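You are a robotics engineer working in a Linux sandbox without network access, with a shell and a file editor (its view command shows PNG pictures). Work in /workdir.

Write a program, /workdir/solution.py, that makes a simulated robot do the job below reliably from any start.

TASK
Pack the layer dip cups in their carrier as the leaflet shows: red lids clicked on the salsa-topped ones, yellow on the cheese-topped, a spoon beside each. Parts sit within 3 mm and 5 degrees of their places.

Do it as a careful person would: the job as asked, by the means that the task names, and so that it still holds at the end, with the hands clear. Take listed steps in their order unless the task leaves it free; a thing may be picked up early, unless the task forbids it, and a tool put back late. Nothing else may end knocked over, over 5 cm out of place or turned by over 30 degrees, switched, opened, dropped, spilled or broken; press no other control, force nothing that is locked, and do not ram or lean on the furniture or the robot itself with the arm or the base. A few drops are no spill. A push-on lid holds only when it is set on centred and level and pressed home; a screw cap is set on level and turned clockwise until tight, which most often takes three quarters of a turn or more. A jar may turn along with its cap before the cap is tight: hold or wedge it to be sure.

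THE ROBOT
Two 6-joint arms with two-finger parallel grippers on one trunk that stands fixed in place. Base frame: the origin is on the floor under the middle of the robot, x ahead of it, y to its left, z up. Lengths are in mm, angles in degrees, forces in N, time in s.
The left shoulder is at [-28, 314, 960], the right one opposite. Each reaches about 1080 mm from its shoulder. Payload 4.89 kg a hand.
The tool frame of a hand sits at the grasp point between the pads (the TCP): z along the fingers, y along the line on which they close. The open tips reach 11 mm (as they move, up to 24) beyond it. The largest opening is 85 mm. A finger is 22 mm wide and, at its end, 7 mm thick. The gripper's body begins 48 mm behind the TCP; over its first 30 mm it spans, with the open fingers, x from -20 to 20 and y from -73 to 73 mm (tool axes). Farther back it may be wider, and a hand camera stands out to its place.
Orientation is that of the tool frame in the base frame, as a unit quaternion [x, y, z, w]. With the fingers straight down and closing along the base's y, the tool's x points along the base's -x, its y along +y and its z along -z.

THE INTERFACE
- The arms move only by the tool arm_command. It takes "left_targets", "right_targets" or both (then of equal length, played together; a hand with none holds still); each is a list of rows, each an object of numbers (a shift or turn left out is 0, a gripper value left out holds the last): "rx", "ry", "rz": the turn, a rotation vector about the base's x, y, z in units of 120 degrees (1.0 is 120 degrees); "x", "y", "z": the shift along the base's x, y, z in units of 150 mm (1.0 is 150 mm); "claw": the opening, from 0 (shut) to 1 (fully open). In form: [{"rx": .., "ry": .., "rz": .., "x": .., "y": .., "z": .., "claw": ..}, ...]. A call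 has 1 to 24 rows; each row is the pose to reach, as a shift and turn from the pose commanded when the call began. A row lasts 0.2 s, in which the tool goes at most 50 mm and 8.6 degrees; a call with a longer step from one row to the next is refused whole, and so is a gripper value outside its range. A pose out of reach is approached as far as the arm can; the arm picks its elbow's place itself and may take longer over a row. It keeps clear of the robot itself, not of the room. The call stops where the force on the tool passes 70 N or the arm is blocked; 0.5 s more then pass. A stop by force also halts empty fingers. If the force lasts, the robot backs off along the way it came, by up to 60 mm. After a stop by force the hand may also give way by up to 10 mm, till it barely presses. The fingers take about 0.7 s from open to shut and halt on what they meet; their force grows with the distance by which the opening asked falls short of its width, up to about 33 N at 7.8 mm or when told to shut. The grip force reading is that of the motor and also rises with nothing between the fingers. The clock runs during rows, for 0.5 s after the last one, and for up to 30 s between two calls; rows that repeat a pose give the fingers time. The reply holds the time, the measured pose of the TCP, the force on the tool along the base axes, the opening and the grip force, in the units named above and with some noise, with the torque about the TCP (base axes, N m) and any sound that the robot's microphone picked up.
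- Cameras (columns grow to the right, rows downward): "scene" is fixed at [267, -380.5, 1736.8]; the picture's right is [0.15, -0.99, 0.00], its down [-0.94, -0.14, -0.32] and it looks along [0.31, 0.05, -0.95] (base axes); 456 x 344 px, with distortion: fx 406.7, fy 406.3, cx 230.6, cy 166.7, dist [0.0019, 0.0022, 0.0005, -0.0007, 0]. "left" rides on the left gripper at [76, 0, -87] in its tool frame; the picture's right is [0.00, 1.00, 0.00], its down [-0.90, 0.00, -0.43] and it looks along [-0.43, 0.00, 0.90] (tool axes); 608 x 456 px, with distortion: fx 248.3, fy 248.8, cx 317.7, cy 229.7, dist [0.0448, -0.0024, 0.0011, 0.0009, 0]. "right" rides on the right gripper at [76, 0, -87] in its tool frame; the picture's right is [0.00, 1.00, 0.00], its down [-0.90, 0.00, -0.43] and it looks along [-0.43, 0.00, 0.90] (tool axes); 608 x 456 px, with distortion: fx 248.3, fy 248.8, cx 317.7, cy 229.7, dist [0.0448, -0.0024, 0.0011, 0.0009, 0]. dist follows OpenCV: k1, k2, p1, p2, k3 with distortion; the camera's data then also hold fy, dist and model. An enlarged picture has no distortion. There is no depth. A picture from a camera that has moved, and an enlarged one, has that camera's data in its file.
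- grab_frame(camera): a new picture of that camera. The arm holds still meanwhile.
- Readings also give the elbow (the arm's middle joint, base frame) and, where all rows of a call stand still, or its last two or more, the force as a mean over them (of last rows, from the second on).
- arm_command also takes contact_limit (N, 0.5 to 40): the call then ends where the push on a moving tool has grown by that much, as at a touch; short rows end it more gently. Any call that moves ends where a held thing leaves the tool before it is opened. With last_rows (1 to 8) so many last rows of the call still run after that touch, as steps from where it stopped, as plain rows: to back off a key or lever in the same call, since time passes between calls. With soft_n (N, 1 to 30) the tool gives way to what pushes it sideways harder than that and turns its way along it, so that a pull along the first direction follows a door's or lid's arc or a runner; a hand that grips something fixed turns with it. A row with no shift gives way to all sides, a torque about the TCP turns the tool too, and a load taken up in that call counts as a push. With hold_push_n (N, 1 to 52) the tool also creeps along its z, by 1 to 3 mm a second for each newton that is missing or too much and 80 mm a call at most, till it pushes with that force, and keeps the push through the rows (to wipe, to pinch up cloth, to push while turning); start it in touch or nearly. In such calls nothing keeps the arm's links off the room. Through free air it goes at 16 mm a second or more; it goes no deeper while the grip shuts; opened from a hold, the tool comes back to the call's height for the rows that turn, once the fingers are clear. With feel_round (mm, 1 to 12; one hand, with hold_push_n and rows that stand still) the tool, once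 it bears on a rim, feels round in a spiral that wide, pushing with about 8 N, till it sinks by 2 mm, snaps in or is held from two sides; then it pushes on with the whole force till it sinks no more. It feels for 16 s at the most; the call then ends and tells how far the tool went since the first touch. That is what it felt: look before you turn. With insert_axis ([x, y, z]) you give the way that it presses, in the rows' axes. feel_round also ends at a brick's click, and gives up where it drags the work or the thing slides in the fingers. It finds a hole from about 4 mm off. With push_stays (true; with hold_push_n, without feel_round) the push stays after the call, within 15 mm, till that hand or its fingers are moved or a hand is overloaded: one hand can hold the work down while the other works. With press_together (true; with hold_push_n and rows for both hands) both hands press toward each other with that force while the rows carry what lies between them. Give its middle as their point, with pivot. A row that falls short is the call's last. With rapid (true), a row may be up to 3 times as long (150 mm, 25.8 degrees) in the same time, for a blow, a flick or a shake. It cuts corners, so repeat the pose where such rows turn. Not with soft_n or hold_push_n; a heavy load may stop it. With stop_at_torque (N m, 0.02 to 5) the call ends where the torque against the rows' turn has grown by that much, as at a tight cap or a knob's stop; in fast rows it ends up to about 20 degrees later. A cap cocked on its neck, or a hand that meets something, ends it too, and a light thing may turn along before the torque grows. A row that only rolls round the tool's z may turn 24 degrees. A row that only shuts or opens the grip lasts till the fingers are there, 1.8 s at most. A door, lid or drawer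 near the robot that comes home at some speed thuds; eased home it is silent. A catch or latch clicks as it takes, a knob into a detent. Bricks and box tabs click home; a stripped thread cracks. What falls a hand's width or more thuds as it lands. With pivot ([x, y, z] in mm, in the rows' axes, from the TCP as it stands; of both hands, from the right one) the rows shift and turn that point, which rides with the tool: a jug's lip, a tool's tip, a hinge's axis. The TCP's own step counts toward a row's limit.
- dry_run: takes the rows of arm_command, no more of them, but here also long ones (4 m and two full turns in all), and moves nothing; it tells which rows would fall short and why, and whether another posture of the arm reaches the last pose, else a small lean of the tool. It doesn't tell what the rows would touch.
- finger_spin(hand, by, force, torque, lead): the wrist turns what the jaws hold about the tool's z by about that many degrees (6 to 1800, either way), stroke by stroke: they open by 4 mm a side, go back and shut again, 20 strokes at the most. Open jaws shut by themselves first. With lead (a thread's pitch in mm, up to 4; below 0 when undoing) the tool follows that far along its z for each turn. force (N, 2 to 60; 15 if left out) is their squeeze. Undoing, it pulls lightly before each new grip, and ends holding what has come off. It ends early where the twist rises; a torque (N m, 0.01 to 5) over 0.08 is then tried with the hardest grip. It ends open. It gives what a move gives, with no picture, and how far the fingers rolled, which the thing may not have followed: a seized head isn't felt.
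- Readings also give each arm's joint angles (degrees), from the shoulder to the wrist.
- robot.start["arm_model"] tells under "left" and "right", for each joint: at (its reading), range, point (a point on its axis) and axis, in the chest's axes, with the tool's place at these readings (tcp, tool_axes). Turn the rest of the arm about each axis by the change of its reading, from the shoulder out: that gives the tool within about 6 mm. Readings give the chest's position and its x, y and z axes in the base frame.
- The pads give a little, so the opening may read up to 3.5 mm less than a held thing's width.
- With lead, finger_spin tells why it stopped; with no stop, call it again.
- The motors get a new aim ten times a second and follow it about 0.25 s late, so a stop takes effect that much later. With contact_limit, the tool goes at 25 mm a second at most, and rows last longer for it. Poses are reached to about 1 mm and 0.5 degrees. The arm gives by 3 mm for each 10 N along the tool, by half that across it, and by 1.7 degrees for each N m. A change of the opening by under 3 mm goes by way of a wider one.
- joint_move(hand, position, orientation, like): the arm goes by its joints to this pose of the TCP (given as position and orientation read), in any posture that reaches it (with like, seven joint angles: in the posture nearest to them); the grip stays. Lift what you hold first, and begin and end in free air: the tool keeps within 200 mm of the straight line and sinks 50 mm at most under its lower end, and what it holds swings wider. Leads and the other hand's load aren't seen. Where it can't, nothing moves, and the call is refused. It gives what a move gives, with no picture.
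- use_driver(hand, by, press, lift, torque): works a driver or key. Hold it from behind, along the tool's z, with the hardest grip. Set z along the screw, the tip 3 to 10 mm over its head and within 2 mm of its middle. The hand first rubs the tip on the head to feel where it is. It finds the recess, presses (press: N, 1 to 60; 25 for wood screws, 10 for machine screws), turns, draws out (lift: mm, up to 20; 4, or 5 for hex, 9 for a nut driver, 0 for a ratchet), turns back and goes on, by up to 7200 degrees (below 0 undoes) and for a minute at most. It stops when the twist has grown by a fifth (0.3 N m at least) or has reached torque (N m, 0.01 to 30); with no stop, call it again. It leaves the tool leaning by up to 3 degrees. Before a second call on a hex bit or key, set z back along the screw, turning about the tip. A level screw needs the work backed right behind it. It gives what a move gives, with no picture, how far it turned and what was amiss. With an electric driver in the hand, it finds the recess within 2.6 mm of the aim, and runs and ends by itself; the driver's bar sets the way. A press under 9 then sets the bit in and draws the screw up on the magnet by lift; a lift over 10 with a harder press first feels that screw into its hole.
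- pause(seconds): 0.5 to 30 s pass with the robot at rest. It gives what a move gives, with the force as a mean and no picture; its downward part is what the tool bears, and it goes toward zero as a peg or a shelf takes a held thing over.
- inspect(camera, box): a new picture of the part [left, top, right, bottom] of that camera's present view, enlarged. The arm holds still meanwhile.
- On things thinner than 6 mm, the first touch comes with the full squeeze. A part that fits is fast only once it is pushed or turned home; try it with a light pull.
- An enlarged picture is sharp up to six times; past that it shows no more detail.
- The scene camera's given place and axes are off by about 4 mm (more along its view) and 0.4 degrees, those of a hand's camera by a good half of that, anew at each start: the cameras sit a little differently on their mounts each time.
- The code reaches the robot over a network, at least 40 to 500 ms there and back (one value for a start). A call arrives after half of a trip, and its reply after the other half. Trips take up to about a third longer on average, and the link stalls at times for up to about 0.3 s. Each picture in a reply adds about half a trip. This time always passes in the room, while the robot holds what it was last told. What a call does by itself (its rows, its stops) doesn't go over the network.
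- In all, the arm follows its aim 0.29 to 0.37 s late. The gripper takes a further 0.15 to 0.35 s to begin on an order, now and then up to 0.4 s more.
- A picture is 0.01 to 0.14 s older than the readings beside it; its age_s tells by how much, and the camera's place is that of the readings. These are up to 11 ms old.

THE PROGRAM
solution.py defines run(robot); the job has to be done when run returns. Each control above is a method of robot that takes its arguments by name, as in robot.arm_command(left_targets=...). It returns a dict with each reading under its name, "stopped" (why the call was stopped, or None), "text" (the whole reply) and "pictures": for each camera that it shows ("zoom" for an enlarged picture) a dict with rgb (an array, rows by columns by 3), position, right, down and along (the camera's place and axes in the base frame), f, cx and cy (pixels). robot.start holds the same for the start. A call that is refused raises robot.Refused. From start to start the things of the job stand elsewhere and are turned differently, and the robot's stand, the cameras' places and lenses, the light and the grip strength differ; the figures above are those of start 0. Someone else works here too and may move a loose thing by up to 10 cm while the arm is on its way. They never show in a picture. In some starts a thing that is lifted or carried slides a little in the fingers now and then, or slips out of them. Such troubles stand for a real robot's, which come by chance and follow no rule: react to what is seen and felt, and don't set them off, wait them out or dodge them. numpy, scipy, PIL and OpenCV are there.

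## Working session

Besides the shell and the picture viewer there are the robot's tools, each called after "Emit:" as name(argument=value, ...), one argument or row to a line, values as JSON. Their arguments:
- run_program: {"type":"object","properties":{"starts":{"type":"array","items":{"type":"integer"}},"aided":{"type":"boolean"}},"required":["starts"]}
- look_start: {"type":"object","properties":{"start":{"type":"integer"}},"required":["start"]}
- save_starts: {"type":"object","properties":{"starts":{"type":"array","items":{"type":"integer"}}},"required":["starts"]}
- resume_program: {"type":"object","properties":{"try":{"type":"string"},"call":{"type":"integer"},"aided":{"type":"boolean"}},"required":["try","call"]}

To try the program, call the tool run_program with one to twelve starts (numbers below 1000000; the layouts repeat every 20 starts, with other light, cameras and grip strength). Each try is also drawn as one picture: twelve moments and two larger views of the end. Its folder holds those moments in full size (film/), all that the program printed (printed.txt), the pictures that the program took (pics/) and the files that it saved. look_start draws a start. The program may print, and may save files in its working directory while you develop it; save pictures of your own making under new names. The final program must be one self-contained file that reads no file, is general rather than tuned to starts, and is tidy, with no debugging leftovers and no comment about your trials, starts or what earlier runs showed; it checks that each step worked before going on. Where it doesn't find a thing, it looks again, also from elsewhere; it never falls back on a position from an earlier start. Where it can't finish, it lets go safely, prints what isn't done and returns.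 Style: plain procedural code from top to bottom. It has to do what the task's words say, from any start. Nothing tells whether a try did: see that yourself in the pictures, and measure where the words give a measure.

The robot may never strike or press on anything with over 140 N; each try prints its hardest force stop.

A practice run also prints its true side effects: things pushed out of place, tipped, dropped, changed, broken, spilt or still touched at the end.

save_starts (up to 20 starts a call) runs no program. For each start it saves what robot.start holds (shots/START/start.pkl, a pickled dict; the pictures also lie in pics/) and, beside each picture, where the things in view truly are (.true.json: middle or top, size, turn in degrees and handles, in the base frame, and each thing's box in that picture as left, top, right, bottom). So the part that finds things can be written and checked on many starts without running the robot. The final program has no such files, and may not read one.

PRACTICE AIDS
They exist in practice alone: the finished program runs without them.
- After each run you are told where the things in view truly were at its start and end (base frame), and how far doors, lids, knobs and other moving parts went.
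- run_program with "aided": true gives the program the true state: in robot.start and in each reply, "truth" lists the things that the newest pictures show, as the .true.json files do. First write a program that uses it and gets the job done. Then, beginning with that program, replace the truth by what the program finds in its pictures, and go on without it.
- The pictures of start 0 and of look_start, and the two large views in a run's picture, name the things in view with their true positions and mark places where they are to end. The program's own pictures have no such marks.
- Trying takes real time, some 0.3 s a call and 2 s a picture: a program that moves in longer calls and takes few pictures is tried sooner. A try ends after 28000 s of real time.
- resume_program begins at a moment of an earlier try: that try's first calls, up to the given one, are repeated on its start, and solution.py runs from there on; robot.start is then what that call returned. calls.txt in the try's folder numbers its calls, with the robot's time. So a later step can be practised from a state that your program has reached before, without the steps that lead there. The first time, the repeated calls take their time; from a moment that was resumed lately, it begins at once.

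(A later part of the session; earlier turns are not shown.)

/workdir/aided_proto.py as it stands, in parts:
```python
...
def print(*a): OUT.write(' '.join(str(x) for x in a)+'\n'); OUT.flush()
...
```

Emit:
run_program(
  starts=[104,105,106,107,108,109,110,111,119,113],
)

```text
start 104: the program ran to its end; ended at 701 s after 443 calls; force stops 0; side effects: none; picture: runs/023_start104/film.png
truly, at the start (base frame, mm): cup carrier middle [645.0, -288.0, 756.0], turned -100.0 degrees; hot dip cup middle [711.0, -104.0, 774.0], turned -78.0 degrees; tasting spoon middle [417.0, -201.0, 793.0], turned -87.0 degrees; hot dip cup middle [436.0, -128.0, 774.0], turned -73.0 degrees; tasting spoon middle [419.0, -239.0, 793.0], turned -87.0 degrees; mild dip cup middle [635.0, -86.0, 774.0], turned 0.0 degrees; tasting spoon middle [421.0, -277.0, 793.0], turned -87.0 degrees; mild dip cup middle [519.0, -96.0, 774.0], turned 75.0 degrees; tasting spoon middle [423.0, -315.0, 793.0], turned -87.0 degrees; red cup lid middle [633.0, -466.0, 747.0], turned -87.0 degrees; red cup lid middle [527.0, -535.0, 747.0], turned 22.0 degrees; yellow cup lid middle [475.0, -439.0, 747.0], turned 120.0 degrees; yellow cup lid middle [658.0, -560.0, 747.0], turned -63.0 degrees; auger middle [615.0, -5.0, 839.0], turned -90.0 degrees; fountain tower middle [710.0, 40.0, 824.0], turned -90.0 degrees; auger bearing middle [530.0, 10.0, 757.0], turned -90.0 degrees
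truly, at the end (base frame, mm): cup carrier middle [645.0, -289.0, 756.0], turned -100.0 degrees; hot dip cup middle [614.0, -243.0, 778.0], turned -104.0 degrees; tasting spoon middle [701.0, -199.0, 793.0], turned -100.0 degrees; hot dip cup middle [691.0, -256.0, 778.0], turned -67.0 degrees; tasting spoon middle [624.0, -188.0, 793.0], turned -100.0 degrees; mild dip cup middle [678.0, -335.0, 778.0], turned -40.0 degrees; tasting spoon middle [667.0, -390.0, 793.0], turned -100.0 degrees; mild dip cup middle [600.0, -322.0, 778.0], turned 82.0 degrees; tasting spoon middle [589.0, -378.0, 793.0], turned -99.0 degrees; red cup lid middle [691.0, -256.0, 811.0], turned -98.0 degrees; red cup lid middle [614.0, -243.0, 811.0], turned -3.0 degrees; yellow cup lid middle [678.0, -335.0, 811.0], turned 111.0 degrees; yellow cup lid middle [600.0, -322.0, 811.0], turned -13.0 degrees; small fountain tier middle [451.0, 355.0, 755.0], turned -90.0 degrees; medium fountain tier middle [520.0, 467.0, 756.0], turned -90.0 degrees; thumb nut middle [465.0, 160.0, 751.0], turned -90.0 degrees

start 105: the program ran to its end; ended at 832 s after 545 calls; force stops 0; side effects: none; picture: runs/023_start105/film.png
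truly, at the start (base frame, mm): cup carrier middle [585.0, -235.0, 756.0], turned -90.0 degrees; hot dip cup middle [655.0, -33.0, 774.0], turned -78.0 degrees; tasting spoon middle [406.0, -163.0, 793.0], turned -97.0 degrees; hot dip cup middle [388.0, -6.0, 774.0], turned 37.0 degrees; tasting spoon middle [402.0, -201.0, 793.0], turned -97.0 degrees; mild dip cup middle [573.0, -52.0, 774.0], turned -18.0 degrees; tasting spoon middle [397.0, -238.0, 793.0], turned -97.0 degrees; mild dip cup middle [480.0, -61.0, 774.0], turned 60.0 degrees; tasting spoon middle [393.0, -276.0, 793.0], turned -97.0 degrees; red cup lid middle [564.0, -455.0, 747.0], turned -97.0 degrees; red cup lid middle [471.0, -489.0, 747.0], turned -6.0 degrees; yellow cup lid middle [382.0, -449.0, 747.0], turned -109.0 degrees; yellow cup lid middle [660.0, -428.0, 747.0], turned -102.0 degrees; auger middle [565.0, 45.0, 839.0], turned -90.0 degrees; fountain tower middle [660.0, 90.0, 824.0], turned -90.0 degrees; auger rest middle [565.0, 45.0, 754.0], turned -90.0 degrees
truly, at the end (base frame, mm): cup carrier middle [585.0, -235.0, 756.0], turned -90.0 degrees; hot dip cup middle [546.0, -195.0, 778.0], turned -107.0 degrees; tasting spoon middle [625.0, -139.0, 793.0], turned -90.0 degrees; hot dip cup middle [624.0, -196.0, 778.0], turned 37.0 degrees; tasting spoon middle [547.0, -139.0, 793.0], turned -90.0 degrees; mild dip cup middle [547.0, -276.0, 778.0], turned -1.0 degrees; tasting spoon middle [625.0, -333.0, 793.0], turned -90.0 degrees; mild dip cup middle [624.0, -276.0, 778.0], turned -25.0 degrees; tasting spoon middle [547.0, -333.0, 793.0], turned -90.0 degrees; red cup lid middle [624.0, -196.0, 811.0], turned -160.0 degrees; red cup lid middle [546.0, -195.0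, 811.0], turned -51.0 degrees; yellow cup lid middle [547.0, -276.0, 811.0], turned -125.0 degrees; yellow cup lid middle [624.0, -276.0, 811.0], turned -131.0 degrees; small fountain tier middle [401.0, 405.0, 755.0], turned -90.0 degrees; fountain base middle [553.0, 295.0, 789.0], turned -90.0 degrees; thumb nut middle [415.0, 210.0, 751.0], turned -90.0 degrees

start 106: the program ran to its end; ended at 1021 s after 542 calls; force stops 0; side effects: none; picture: runs/023_start106/film.png
truly, at the start (base frame, mm): cup carrier middle [608.0, -296.0, 756.0], turned -89.0 degrees; hot dip cup middle [658.0, -114.0, 774.0], turned -105.0 degrees; tasting spoon middle [450.0, -202.0, 793.0], turned -83.0 degrees; hot dip cup middle [365.0, -49.0, 774.0], turned -144.0 degrees; tasting spoon middle [454.0, -239.0, 793.0], turned -83.0 degrees; mild dip cup middle [578.0, -123.0, 774.0], turned 16.0 degrees; tasting spoon middle [459.0, -277.0, 793.0], turned -83.0 degrees; mild dip cup middle [456.0, -84.0, 774.0], turned 54.0 degrees; tasting spoon middle [464.0, -315.0, 793.0], turned -83.0 degrees; red cup lid middle [550.0, -549.0, 747.0], turned 112.0 degrees; red cup lid middle [421.0, -399.0, 747.0], turned 80.0 degrees; yellow cup lid middle [391.0, -557.0, 747.0], turned -131.0 degrees; yellow cup lid middle [654.0, -484.0, 747.0], turned -89.0 degrees; auger middle [565.0, -5.0, 839.0], turned -90.0 degrees; auger bearing middle [480.0, 10.0, 757.0], turned -90.0 degrees; heat knob middle [405.0, 30.0, 749.0], turned -90.0 degrees
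truly, at the end (base frame, mm): cup carrier middle [608.0, -296.0, 756.0], turned -89.0 degrees; hot dip cup middle [569.0, -256.0, 778.0], turned -104.0 degrees; tasting spoon middle [647.0, -200.0, 793.0], turned -89.0 degrees; hot dip cup middle [647.0, -256.0, 778.0], turned -143.0 degrees; tasting spoon middle [568.0, -200.0, 793.0], turned -89.0 degrees; mild dip cup middle [648.0, -336.0, 778.0], turned 32.0 degrees; tasting spoon middle [648.0, -393.0, 793.0], turned -89.0 degrees; mild dip cup middle [570.0, -337.0, 778.0], turned 70.0 degrees; tasting spoon middle [570.0, -394.0, 793.0], turned -89.0 degrees; red cup lid middle [569.0, -256.0, 811.0], turned 30.0 degrees; red cup lid middle [647.0, -256.0, 811.0], turned 95.0 degrees; yellow cup lid middle [570.0, -337.0, 811.0], turned -55.0 degrees; yellow cup lid middle [648.0, -336.0, 811.0], turned -103.0 degrees; small fountain tier middle [401.0, 355.0, 755.0], turned -90.0 degrees; fountain base middle [553.0, 245.0, 789.0], turned -90.0 degrees; thumb nut middle [415.0, 160.0, 751.0], turned -90.0 degrees

start 107: the program ran to its end; ended at 790 s after 474 calls; force stops 0; side effects: none; picture: runs/023_start107/film.png
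truly, at the start (base frame, mm): cup carrier middle [568.0, -343.0, 756.0], turned -90.0 degrees; hot dip cup middle [643.0, -124.0, 774.0], turned -86.0 degrees; tasting spoon middle [429.0, -280.0, 793.0], turned -81.0 degrees; hot dip cup middle [388.0, -166.0, 774.0], turned -23.0 degrees; tasting spoon middle [434.0, -317.0, 793.0], turned -81.0 degrees; mild dip cup middle [564.0, -170.0, 774.0], turned -9.0 degrees; tasting spoon middle [440.0, -355.0, 793.0], turned -81.0 degrees; mild dip cup middle [474.0, -144.0, 774.0], turned 82.0 degrees; tasting spoon middle [446.0, -392.0, 793.0], turned -81.0 degrees; red cup lid middle [553.0, -602.0, 747.0], turned 126.0 degrees; red cup lid middle [422.0, -498.0, 747.0], turned -3.0 degrees; yellow cup lid middle [391.0, -611.0, 747.0], turned -28.0 degrees; yellow cup lid middle [776.0, -500.0, 747.0], turned -15.0 degrees; auger middle [565.0, -55.0, 839.0], turned -90.0 degrees; spoon rest middle [437.0, -334.0, 752.0], turned -81.0 degrees; heat knob middle [405.0, -20.0, 749.0], turned -90.0 degrees
truly, at the end (base frame, mm): cup carrier middle [568.0, -343.0, 756.0], turned -90.0 degrees; hot dip cup middle [529.0, -304.0, 778.0], turned -130.0 degrees; tasting spoon middle [607.0, -247.0, 793.0], turned -90.0 degrees; hot dip cup middle [607.0, -303.0, 778.0], turned -22.0 degrees; tasting spoon middle [529.0, -247.0, 793.0], turned -89.0 degrees; mild dip cup middle [608.0, -383.0, 778.0], turned 6.0 degrees; tasting spoon middle [607.0, -441.0, 793.0], turned -90.0 degrees; mild dip cup middle [528.0, -383.0, 778.0], turned 98.0 degrees; tasting spoon middle [530.0, -442.0, 793.0], turned -90.0 degrees; red cup lid middle [529.0, -304.0, 811.0], turned 96.0 degrees; red cup lid middle [607.0, -303.0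, 811.0], turned 12.0 degrees; yellow cup lid middle [528.0, -383.0, 811.0], turned 48.0 degrees; yellow cup lid middle [608.0, -383.0, 811.0], turned -45.0 degrees; small fountain tier middle [401.0, 305.0, 755.0], turned -90.0 degrees; medium fountain tier middle [470.0, 417.0, 756.0], turned -90.0 degrees; fountain base middle [553.0, 195.0, 789.0], turned -90.0 degrees

start 108: the program ran to its end; ended at 805 s after 445 calls; force stops 0; side effects: none; picture: runs/023_start108/film.png
truly, at the start (base frame, mm): cup carrier middle [615.0, -305.0, 756.0], turned 2.0 degrees; hot dip cup middle [705.0, -134.0, 774.0], turned -108.0 degrees; tasting spoon middle [423.0, -283.0, 793.0], turned -73.0 degrees; hot dip cup middle [450.0, -150.0, 774.0], turned 83.0 degrees; tasting spoon middle [434.0, -320.0, 793.0], turned -73.0 degrees; mild dip cup middle [627.0, -151.0, 774.0], turned 11.0 degrees; tasting spoon middle [445.0, -356.0, 793.0], turned -73.0 degrees; mild dip cup middle [537.0, -167.0, 774.0], turned 73.0 degrees; tasting spoon middle [457.0, -392.0, 793.0], turned -73.0 degrees; red cup lid middle [533.0, -550.0, 747.0], turned -84.0 degrees; red cup lid middle [649.0, -461.0, 747.0], turned 117.0 degrees; yellow cup lid middle [522.0, -466.0, 747.0], turned -180.0 degrees; yellow cup lid middle [646.0, -577.0, 747.0], turned 109.0 degrees; auger middle [615.0, -55.0, 839.0], turned -90.0 degrees; auger bearing middle [530.0, -40.0, 757.0], turned -90.0 degrees; fountain tower middle [710.0, -10.0, 824.0], turned -90.0 degrees
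truly, at the end (base frame, mm): cup carrier middle [616.0, -305.0, 756.0], turned 2.0 degrees; hot dip cup middle [578.0, -345.0, 778.0], turned -105.0 degrees; tasting spoon middle [519.0, -270.0, 793.0], turned 2.0 degrees; hot dip cup middle [575.0, -267.0, 778.0], turned 85.0 degrees; tasting spoon middle [521.0, -346.0, 793.0], turned 2.0 degrees; mild dip cup middle [658.0, -343.0, 778.0], turned 28.0 degrees; tasting spoon middle [713.0, -263.0, 793.0], turned 2.0 degrees; mild dip cup middle [655.0, -264.0, 778.0], turned 78.0 degrees; tasting spoon middle [713.0, -340.0, 793.0], turned 2.0 degrees; red cup lid middle [578.0, -345.0, 811.0], turned -82.0 degrees; red cup lid middle [575.0, -267.0, 811.0], turned 134.0 degrees; yellow cup lid middle [655.0, -264.0, 811.0], turned -164.0 degrees; yellow cup lid middle [658.0, -343.0, 811.0], turned 111.0 degrees; small fountain tier middle [451.0, 305.0, 755.0], turned -90.0 degrees; medium fountain tier middle [520.0, 417.0, 756.0], turned -90.0 degrees; auger middle [615.0, -55.0, 839.0], turned -90.0 degrees

start 109: the program ran to its end; ended at 633 s after 419 calls; force stops 0; side effects: none; picture: runs/023_start109/film.png
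truly, at the start (base frame, mm): cup carrier middle [635.0, -335.0, 756.0], turned -90.0 degrees; hot dip cup middle [694.0, -135.0, 774.0], turned -88.0 degrees; tasting spoon middle [486.0, -299.0, 793.0], turned -94.0 degrees; hot dip cup middle [455.0, -83.0, 774.0], turned -176.0 degrees; tasting spoon middle [483.0, -337.0, 793.0], turned -94.0 degrees; mild dip cup middle [617.0, -137.0, 774.0], turned 22.0 degrees; tasting spoon middle [481.0, -375.0, 793.0], turned -94.0 degrees; mild dip cup middle [453.0, -186.0, 774.0], turned 62.0 degrees; tasting spoon middle [478.0, -413.0, 793.0], turned -94.0 degrees; red cup lid middle [734.0, -614.0, 747.0], turned 47.0 degrees; red cup lid middle [520.0, -602.0, 747.0], turned -89.0 degrees; yellow cup lid middle [509.0, -508.0, 747.0], turned -150.0 degrees; yellow cup lid middle [620.0, -546.0, 747.0], turned 38.0 degrees; auger middle [615.0, -55.0, 839.0], turned -90.0 degrees; fountain tower middle [710.0, -10.0, 824.0], turned -90.0 degrees; auger bearing middle [530.0, -40.0, 757.0], turned -90.0 degrees
truly, at the end (base frame, mm): cup carrier middle [635.0, -335.0, 756.0], turned -90.0 degrees; hot dip cup middle [596.0, -295.0, 778.0], turned -91.0 degrees; tasting spoon middle [673.0, -239.0, 793.0], turned -90.0 degrees; hot dip cup middle [674.0, -295.0, 778.0], turned 139.0 degrees; tasting spoon middle [596.0, -240.0, 793.0], turned -90.0 degrees; mild dip cup middle [675.0, -375.0, 778.0], turned -9.0 degrees; tasting spoon middle [674.0, -433.0, 793.0], turned -90.0 degrees; mild dip cup middle [596.0, -375.0, 778.0], turned 77.0 degrees; tasting spoon middle [595.0, -433.0, 793.0], turned -90.0 degrees; red cup lid middle [596.0, -295.0, 811.0], turned 0.0 degrees; red cup lid middle [674.0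, -295.0, 811.0], turned -104.0 degrees; yellow cup lid middle [675.0, -375.0, 811.0], turned -135.0 degrees; yellow cup lid middle [596.0, -375.0, 811.0], turned 23.0 degrees; small fountain tier middle [451.0, 305.0, 755.0], turned -90.0 degrees; medium fountain tier middle [520.0, 417.0, 756.0], turned -90.0 degrees; auger middle [615.0, -55.0, 839.0], turned -90.0 degrees

start 110: the program ran to its end; ended at 693 s after 425 calls; force stops 0; side effects: none; picture: runs/023_start110/film.png
truly, at the start (base frame, mm): cup carrier middle [593.0, -234.0, 756.0], turned -81.0 degrees; hot dip cup middle [660.0, -65.0, 774.0], turned -91.0 degrees; tasting spoon middle [375.0, -167.0, 793.0], turned -82.0 degrees; hot dip cup middle [398.0, -68.0, 774.0], turned -158.0 degrees; tasting spoon middle [380.0, -205.0, 793.0], turned -82.0 degrees; mild dip cup middle [576.0, -65.0, 774.0], turned 3.0 degrees; tasting spoon middle [386.0, -242.0, 793.0], turned -82.0 degrees; mild dip cup middle [496.0, -52.0, 774.0], turned 137.0 degrees; tasting spoon middle [391.0, -280.0, 793.0], turned -82.0 degrees; red cup lid middle [688.0, -412.0, 747.0], turned 82.0 degrees; red cup lid middle [470.0, -481.0, 747.0], turned 103.0 degrees; yellow cup lid middle [397.0, -373.0, 747.0], turned 95.0 degrees; yellow cup lid middle [635.0, -511.0, 747.0], turned 27.0 degrees; auger middle [565.0, 45.0, 839.0], turned -90.0 degrees; spoon rest middle [383.0, -221.0, 752.0], turned -82.0 degrees; auger bearing middle [480.0, 60.0, 757.0], turned -90.0 degrees
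truly, at the end (base frame, mm): cup carrier middle [593.0, -234.0, 756.0], turned -81.0 degrees; hot dip cup middle [548.0, -200.0, 778.0], turned -81.0 degrees; tasting spoon middle [617.0, -134.0, 793.0], turned -81.0 degrees; hot dip cup middle [625.0, -190.0, 778.0], turned -150.0 degrees; tasting spoon middle [540.0, -145.0, 793.0], turned -81.0 degrees; mild dip cup middle [561.0, -280.0, 778.0], turned -1.0 degrees; tasting spoon middle [646.0, -325.0, 793.0], turned -81.0 degrees; mild dip cup middle [638.0, -269.0, 778.0], turned 161.0 degrees; tasting spoon middle [569.0, -337.0, 793.0], turned -81.0 degrees; red cup lid middle [625.0, -190.0, 811.0], turned 91.0 degrees; red cup lid middle [548.0, -200.0, 811.0], turned 67.0 degrees; yellow cup lid middle [638.0, -269.0, 811.0], turned 119.0 degrees; yellow cup lid middle [561.0, -280.0, 811.0], turned -84.0 degrees; small fountain tier middle [401.0, 405.0, 755.0], turned -90.0 degrees; fountain base middle [552.0, 295.0, 789.0], turned -90.0 degrees; thumb nut middle [415.0, 210.0, 751.0], turned -90.0 degrees

start 111: the program ran to its end; ended at 586 s after 424 calls; force stops 0; side effects: none; picture: runs/023_start111/film.png
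truly, at the start (base frame, mm): cup carrier middle [685.0, -256.0, 756.0], turned -90.0 degrees; hot dip cup middle [757.0, -74.0, 774.0], turned -90.0 degrees; tasting spoon middle [492.0, -197.0, 793.0], turned -91.0 degrees; hot dip cup middle [489.0, -102.0, 774.0], turned -87.0 degrees; tasting spoon middle [491.0, -235.0, 793.0], turned -91.0 degrees; mild dip cup middle [662.0, -89.0, 774.0], turned -17.0 degrees; tasting spoon middle [491.0, -273.0, 793.0], turned -91.0 degrees; mild dip cup middle [571.0, -68.0, 774.0], turned 46.0 degrees; tasting spoon middle [490.0, -311.0, 793.0], turned -91.0 degrees; red cup lid middle [624.0, -435.0, 747.0], turned 81.0 degrees; red cup lid middle [502.0, -397.0, 747.0], turned -86.0 degrees; yellow cup lid middle [612.0, -528.0, 747.0], turned 122.0 degrees; yellow cup lid middle [737.0, -470.0, 747.0], turned -113.0 degrees; auger middle [665.0, 45.0, 839.0], turned -90.0 degrees; spoon rest middle [491.0, -252.0, 752.0], turned -91.0 degrees; heat knob middle [505.0, 80.0, 749.0], turned -90.0 degrees
truly, at the end (base frame, mm): cup carrier middle [685.0, -256.0, 756.0], turned -90.0 degrees; hot dip cup middle [647.0, -216.0, 778.0], turned -89.0 degrees; tasting spoon middle [724.0, -159.0, 793.0], turned -90.0 degrees; hot dip cup middle [725.0, -216.0, 778.0], turned -88.0 degrees; tasting spoon middle [646.0, -159.0, 793.0], turned -89.0 degrees; mild dip cup middle [724.0, -296.0, 778.0], turned -1.0 degrees; tasting spoon middle [725.0, -354.0, 793.0], turned -90.0 degrees; mild dip cup middle [647.0, -296.0, 778.0], turned 60.0 degrees; tasting spoon middle [647.0, -353.0, 793.0], turned -90.0 degrees; red cup lid middle [725.0, -216.0, 811.0], turned 21.0 degrees; red cup lid middle [647.0, -216.0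, 811.0], turned -85.0 degrees; yellow cup lid middle [647.0, -296.0, 811.0], turned 77.0 degrees; yellow cup lid middle [724.0, -296.0, 811.0], turned -143.0 degrees; small fountain tier middle [501.0, 405.0, 755.0], turned -90.0 degrees; thumb nut middle [515.0, 210.0, 751.0], turned -90.0 degrees; thumb nut middle [515.0, 148.0, 751.0], turned -90.0 degrees

start 119: the program ran to its end; ended at 718 s after 457 calls; force stops 0; side effects: none; picture: runs/023_start119/film.png
truly, at the start (base frame, mm): cup carrier middle [462.0, -249.0, 756.0], turned -104.0 degrees; hot dip cup middle [574.0, -50.0, 774.0], turned -87.0 degrees; tasting spoon middle [281.0, -143.0, 793.0], turned -101.0 degrees; hot dip cup middle [280.0, -9.0, 774.0], turned -32.0 degrees; tasting spoon middle [274.0, -181.0, 793.0], turned -101.0 degrees; mild dip cup middle [470.0, -53.0, 774.0], turned 41.0 degrees; tasting spoon middle [266.0, -218.0, 793.0], turned -101.0 degrees; mild dip cup middle [369.0, -35.0, 774.0], turned 68.0 degrees; tasting spoon middle [259.0, -255.0, 793.0], turned -101.0 degrees; red cup lid middle [466.0, -427.0, 747.0], turned 87.0 degrees; red cup lid middle [354.0, -449.0, 747.0], turned -111.0 degrees; yellow cup lid middle [229.0, -364.0, 747.0], turned 10.0 degrees; yellow cup lid middle [490.0, -505.0, 747.0], turned 174.0 degrees; auger middle [465.0, 45.0, 839.0], turned -90.0 degrees; fountain tower middle [560.0, 90.0, 824.0], turned -90.0 degrees; auger rest middle [465.0, 45.0, 754.0], turned -90.0 degrees
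truly, at the end (base frame, mm): cup carrier middle [462.0, -249.0, 756.0], turned -104.0 degrees; hot dip cup middle [434.0, -201.0, 778.0], turned -116.0 degrees; tasting spoon middle [523.0, -165.0, 793.0], turned -104.0 degrees; hot dip cup middle [509.0, -219.0, 778.0], turned -106.0 degrees; tasting spoon middle [448.0, -147.0, 793.0], turned -104.0 degrees; mild dip cup middle [490.0, -298.0, 778.0], turned -4.0 degrees; tasting spoon middle [478.0, -354.0, 793.0], turned -104.0 degrees; mild dip cup middle [415.0, -280.0, 778.0], turned 39.0 degrees; tasting spoon middle [401.0, -335.0, 793.0], turned -104.0 degrees; red cup lid middle [509.0, -219.0, 811.0], turned 59.0 degrees; red cup lid middle [434.0, -201.0, 811.0], turned -125.0 degrees; yellow cup lid middle [490.0, -298.0, 811.0], turned 11.0 degrees; yellow cup lid middle [415.0, -280.0, 811.0], turned 116.0 degrees; fountain base middle [453.0, 295.0, 789.0], turned -90.0 degrees; small fountain tier middle [301.0, 405.0, 755.0], turned -90.0 degrees; thumb nut middle [315.0, 210.0, 751.0], turned -90.0 degrees

start 113: the program ran to its end; ended at 677 s after 431 calls; force stops 0; side effects: none; picture: runs/023_start113/film.png
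truly, at the start (base frame, mm): cup carrier middle [601.0, -225.0, 756.0], turned -91.0 degrees; hot dip cup middle [699.0, -62.0, 774.0], turned -99.0 degrees; tasting spoon middle [402.0, -140.0, 793.0], turned -109.0 degrees; hot dip cup middle [375.0, -6.0, 774.0], turned 113.0 degrees; tasting spoon middle [390.0, -176.0, 793.0], turned -109.0 degrees; mild dip cup middle [586.0, -49.0, 774.0], turned -13.0 degrees; tasting spoon middle [378.0, -212.0, 793.0], turned -109.0 degrees; mild dip cup middle [484.0, -25.0, 774.0], turned 66.0 degrees; tasting spoon middle [365.0, -248.0, 793.0], turned -109.0 degrees; red cup lid middle [570.0, -410.0, 747.0], turned -154.0 degrees; red cup lid middle [423.0, -347.0, 747.0], turned -87.0 degrees; yellow cup lid middle [464.0, -507.0, 747.0], turned 91.0 degrees; yellow cup lid middle [675.0, -442.0, 747.0], turned -65.0 degrees; auger middle [565.0, 45.0, 839.0], turned -90.0 degrees; auger bearing middle [480.0, 60.0, 757.0], turned -90.0 degrees; auger rest middle [565.0, 45.0, 754.0], turned -90.0 degrees
truly, at the end (base frame, mm): cup carrier middle [602.0, -226.0, 756.0], turned -92.0 degrees; hot dip cup middle [563.0, -184.0, 778.0], turned -86.0 degrees; tasting spoon middle [643.0, -131.0, 793.0], turned -91.0 degrees; hot dip cup middle [641.0, -187.0, 778.0], turned 112.0 degrees; tasting spoon middle [566.0, -128.0, 793.0], turned -91.0 degrees; mild dip cup middle [639.0, -267.0, 778.0], turned -15.0 degrees; tasting spoon middle [638.0, -325.0, 793.0], turned -91.0 degrees; mild dip cup middle [562.0, -265.0, 778.0], turned 65.0 degrees; tasting spoon middle [561.0, -320.0, 793.0], turned -91.0 degrees; red cup lid middle [641.0, -187.0, 811.0], turned -170.0 degrees; red cup lid middle [563.0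, -184.0, 811.0], turned -73.0 degrees; yellow cup lid middle [562.0, -265.0, 811.0], turned 30.0 degrees; yellow cup lid middle [639.0, -267.0, 811.0], turned -111.0 degrees; small fountain tier middle [401.0, 405.0, 755.0], turned -90.0 degrees; fountain base middle [553.0, 295.0, 789.0], turned -90.0 degrees; thumb nut middle [415.0, 210.0, 751.0], turned -90.0 degrees
```

```bash
cd /workdir; ls runs/023_start106 runs/023_start106/film | head -40 | tr '\n' ' '; echo; head -c 600 runs/023_start106/calls.txt; cat runs/023_*/printed.txt | head; ls runs/023_start106/pics | tail -4
```

```text
runs/023_start106: calls.txt film film.png pics printed.txt solution.py  runs/023_start106/film: 00_0s.png 01_35s.png 02_75s.png 03_114s.png 04_164s.png 05_241s.png 06_372s.png 07_512s.png 08_668s.png 09_784s.png 10_915s.png 11_1021s.png 
1 1.9 s arm_command
2 5.2 s arm_command
3 8.2 s arm_command
4 8.6 s grab_frame
5 10.4 s inspect
6 11.2 s dry_run
7 14.4 s arm_command
8 14.8 s grab_frame
9 15.3 s inspect
10 15.9 s dry_run
11 17.9 s arm_command
12 18.3 s grab_frame
13 18.9 s inspect
14 19.5 s dry_run
15 22.7 s arm_command
16 23.1 s grab_frame
17 23.7 s inspect
18 24.2 s dry_run
19 29.2 s arm_command
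20 29.6 s grab_frame
21 30.2 s inspect
22 30.9 s dry_run
23 33.5 s arm_command
24 33.9 s grab_frame
25 34.5 s inspect
26 38.9 s arm_command
27 39.3 s grab_frame
28 39.9 s inspect
29 40.8 s inspect
30 42.1 s inspect
31 43.3 s inspec585_zoom.json
585_zoom.png
597_zoom.json
597_zoom.png
```

View /workdir/runs/023_start106/film.png

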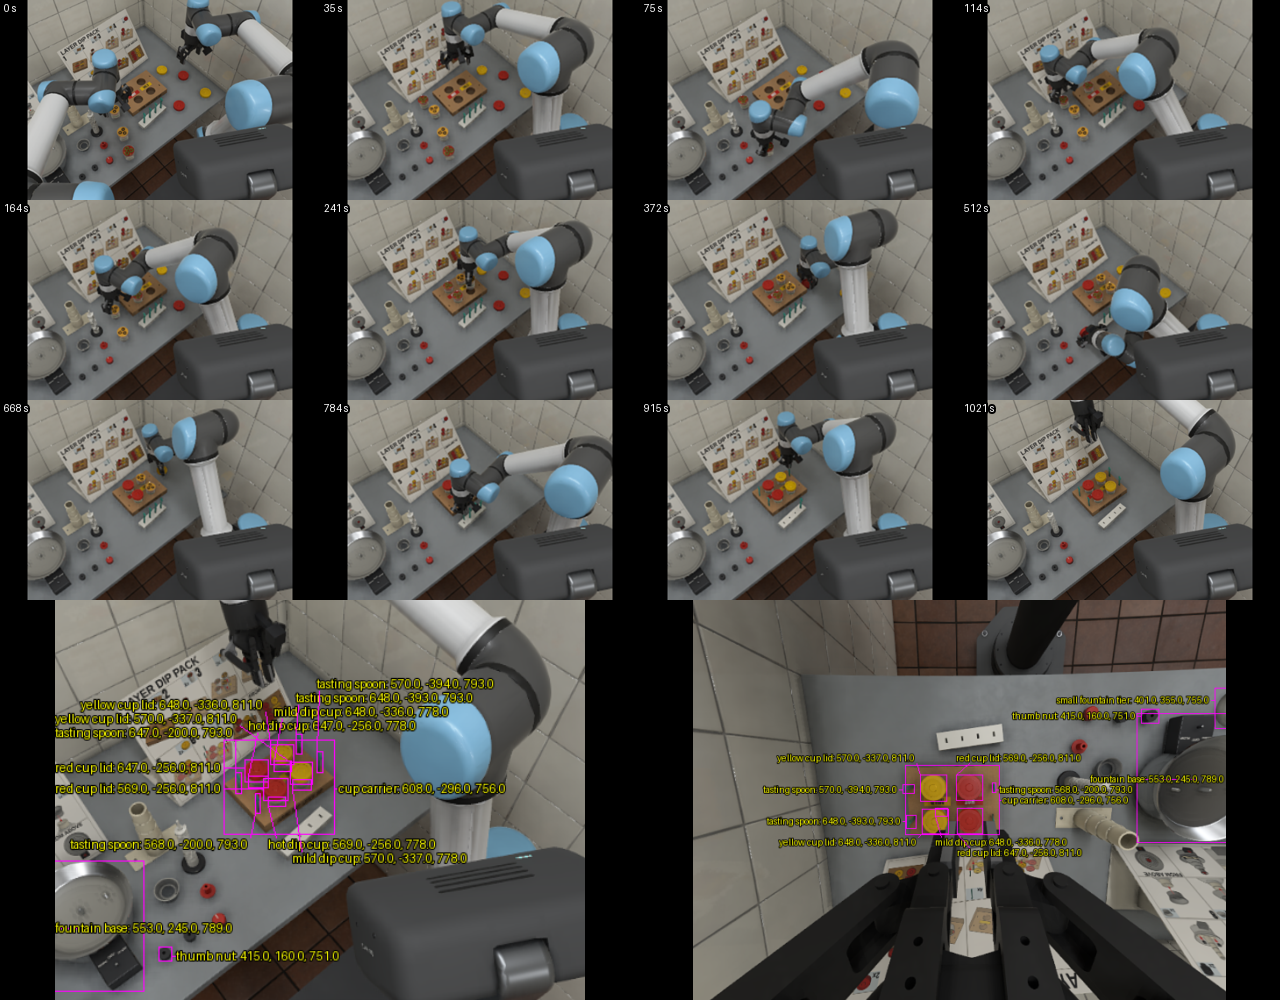

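```bash
cd /workdir && cat > meas.py <<'EOF'
import numpy as np
# start: carrier x y yaw | hot cups | mild cups | red lids | yellow lids | spoons (x y yaw); all z read 778 / 811 / 793
D='''104 645 -289 -100|614 -243 691 -256|678 -335 600 -322|691 -256 614 -243|678 -335 600 -322|701 -199 -100 624 -188 -100 667 -390 -100 589 -378 -99
105 585 -235 -90|546 -195 624 -196|547 -276 624 -276|624 -196 546 -195|547 -276 624 -276|625 -139 -90 547 -139 -90 625 -333 -90 547 -333 -90
106 608 -296 -89|569 -256 647 -256|648 -336 570 -337|569 -256 647 -256|570 -337 648 -336|647 -200 -89 568 -200 -89 648 -393 -89 570 -394 -89
107 568 -343 -90|529 -304 607 -303|608 -383 528 -383|529 -304 607 -303|528 -383 608 -383|607 -247 -90 529 -247 -89 607 -441 -90 530 -442 -90
108 616 -305 2|578 -345 575 -267|658 -343 655 -264|578 -345 575 -267|655 -264 658 -343|519 -270 2 521 -346 2 713 -263 2 713 -340 2
109 635 -335 -90|596 -295 674 -295|675 -375 596 -375|596 -295 674 -295|675 -375 596 -375|673 -239 -90 596 -240 -90 674 -433 -90 595 -433 -90
110 593 -234 -81|548 -200 625 -190|561 -280 638 -269|625 -190 548 -200|638 -269 561 -280|617 -134 -81 540 -145 -81 646 -325 -81 569 -337 -81
111 685 -256 -90|647 -216 725 -216|724 -296 647 -296|725 -216 647 -216|647 -296 724 -296|724 -159 -90 646 -159 -89 725 -354 -90 647 -353 -90
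119 462 -249 -104|434 -201 509 -219|490 -298 415 -280|509 -219 434 -201|490 -298 415 -280|523 -165 -104 448 -147 -104 478 -354 -104 401 -335 -104
113 602 -226 -92|563 -184 641 -187|639 -267 562 -265|641 -187 563 -184|562 -265 639 -267|643 -131 -91 566 -128 -91 638 -325 -91 561 -320 -91'''
def check(D):
  for l in D.split('\n'):
    p=[np.array(x.split(),float) for x in l.split('|')]; s,cx,cy,a=p[0]; c,n=np.cos(np.radians(a)),np.sin(np.radians(a)); R=np.array([[c,-n],[n,c]]); w=[]
    for q,goals in zip(p[1:],[[(-40,39),(-40,-39)],[(40,39),(40,-39)]]*2+[[(-97,39),(-97,-39),(97,39),(97,-39)]]):
        q=q.reshape(len(goals),-1); loc=(q[:,:2]-(cx,cy))@R
        w.append(max(np.linalg.norm(loc-g,axis=1).min() for g in goals))
    print(int(s),'cups %.1f lids %.1f spoons %.1f mm, spoon turn %.0f'%(max(w[:2]),max(w[2:4]),w[4],np.abs(q[:,2]-a).max()))
if __name__=='__main__': check(D)
EOF
python meas.py; for d in runs/023_*; do echo $d $(grep grab_frame $d/calls.txt | awk '$2>60{printf "%s@%d ", $1, $2}'); done; ls runs/023_start106/pics | grep right.png | tr '\n' ' '
```

```text
104 cups 1.5 lids 1.5 spoons 1.5 mm, spoon turn 1
105 cups 1.4 lids 1.4 spoons 1.4 mm, spoon turn 0
106 cups 1.0 lids 1.0 spoons 2.4 mm, spoon turn 0
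107 cups 1.0 lids 1.0 spoons 2.2 mm, spoon turn 1
108 cups 0.8 lids 0.8 spoons 1.5 mm, spoon turn 0
109 cups 1.0 lids 1.0 spoons 2.0 mm, spoon turn 0
110 cups 1.6 lids 1.6 spoons 2.0 mm, spoon turn 0
111 cups 1.0 lids 1.0 spoons 1.4 mm, spoon turn 1
119 cups 1.7 lids 1.7 spoons 2.2 mm, spoon turn 0
113 cups 1.6 lids 1.6 spoons 2.1 mm, spoon turn 1
runs/023_start104
runs/023_start105 118@169 253@407
runs/023_start106 189@346
runs/023_start107
runs/023_start108
runs/023_start109
runs/023_start110
runs/023_start111
runs/023_start113
runs/023_start119
000_right.png 005_right.png 010_right.png 015_right.png 020_right.png 025_right.png 029_right.png 033_right.png 225_right.png 
```

```bash
cd /workdir && cat > cs.py <<'EOF'
import sys,glob,cv2,numpy as np,os
ims=[]
for spec in sys.argv[1:]:
    run,first,before,after=spec.split(':'); fs=sorted(glob.glob(f'runs/{run}/pics/*.png'))
    fs=[f for f in fs if not os.path.basename(f).startswith('000')]
    i=[k for k,f in enumerate(fs) if f.endswith('right.png') and k>17][int(first)]
    for f in fs[i-int(before):i+int(after)+1]:
        im=cv2.resize(cv2.imread(f),(304,228),interpolation=cv2.INTER_AREA); cv2.putText(im,run[9:]+' '+os.path.basename(f)[:3],(3,14),0,.5,(255,255,0),1); ims.append(im)
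ims+=[np.zeros_like(ims[0])]*(-len(ims)%5)
cv2.imwrite('m.png',np.vstack([np.hstack(ims[k:k+5]) for k in range(0,len(ims),5)]))
EOF
python cs.py 023_start105:0:2:2 023_start105:1:2:2 023_start106:0:2:7; for d in runs/023_*; do echo -n "${d#*start}: $(ls $d/pics | grep -c zoom.png) "; done
```

```text
104: 105 105: 111 106: 109 107: 105 108: 104 109: 102 110: 103 111: 101 113: 102 119: 101 
```

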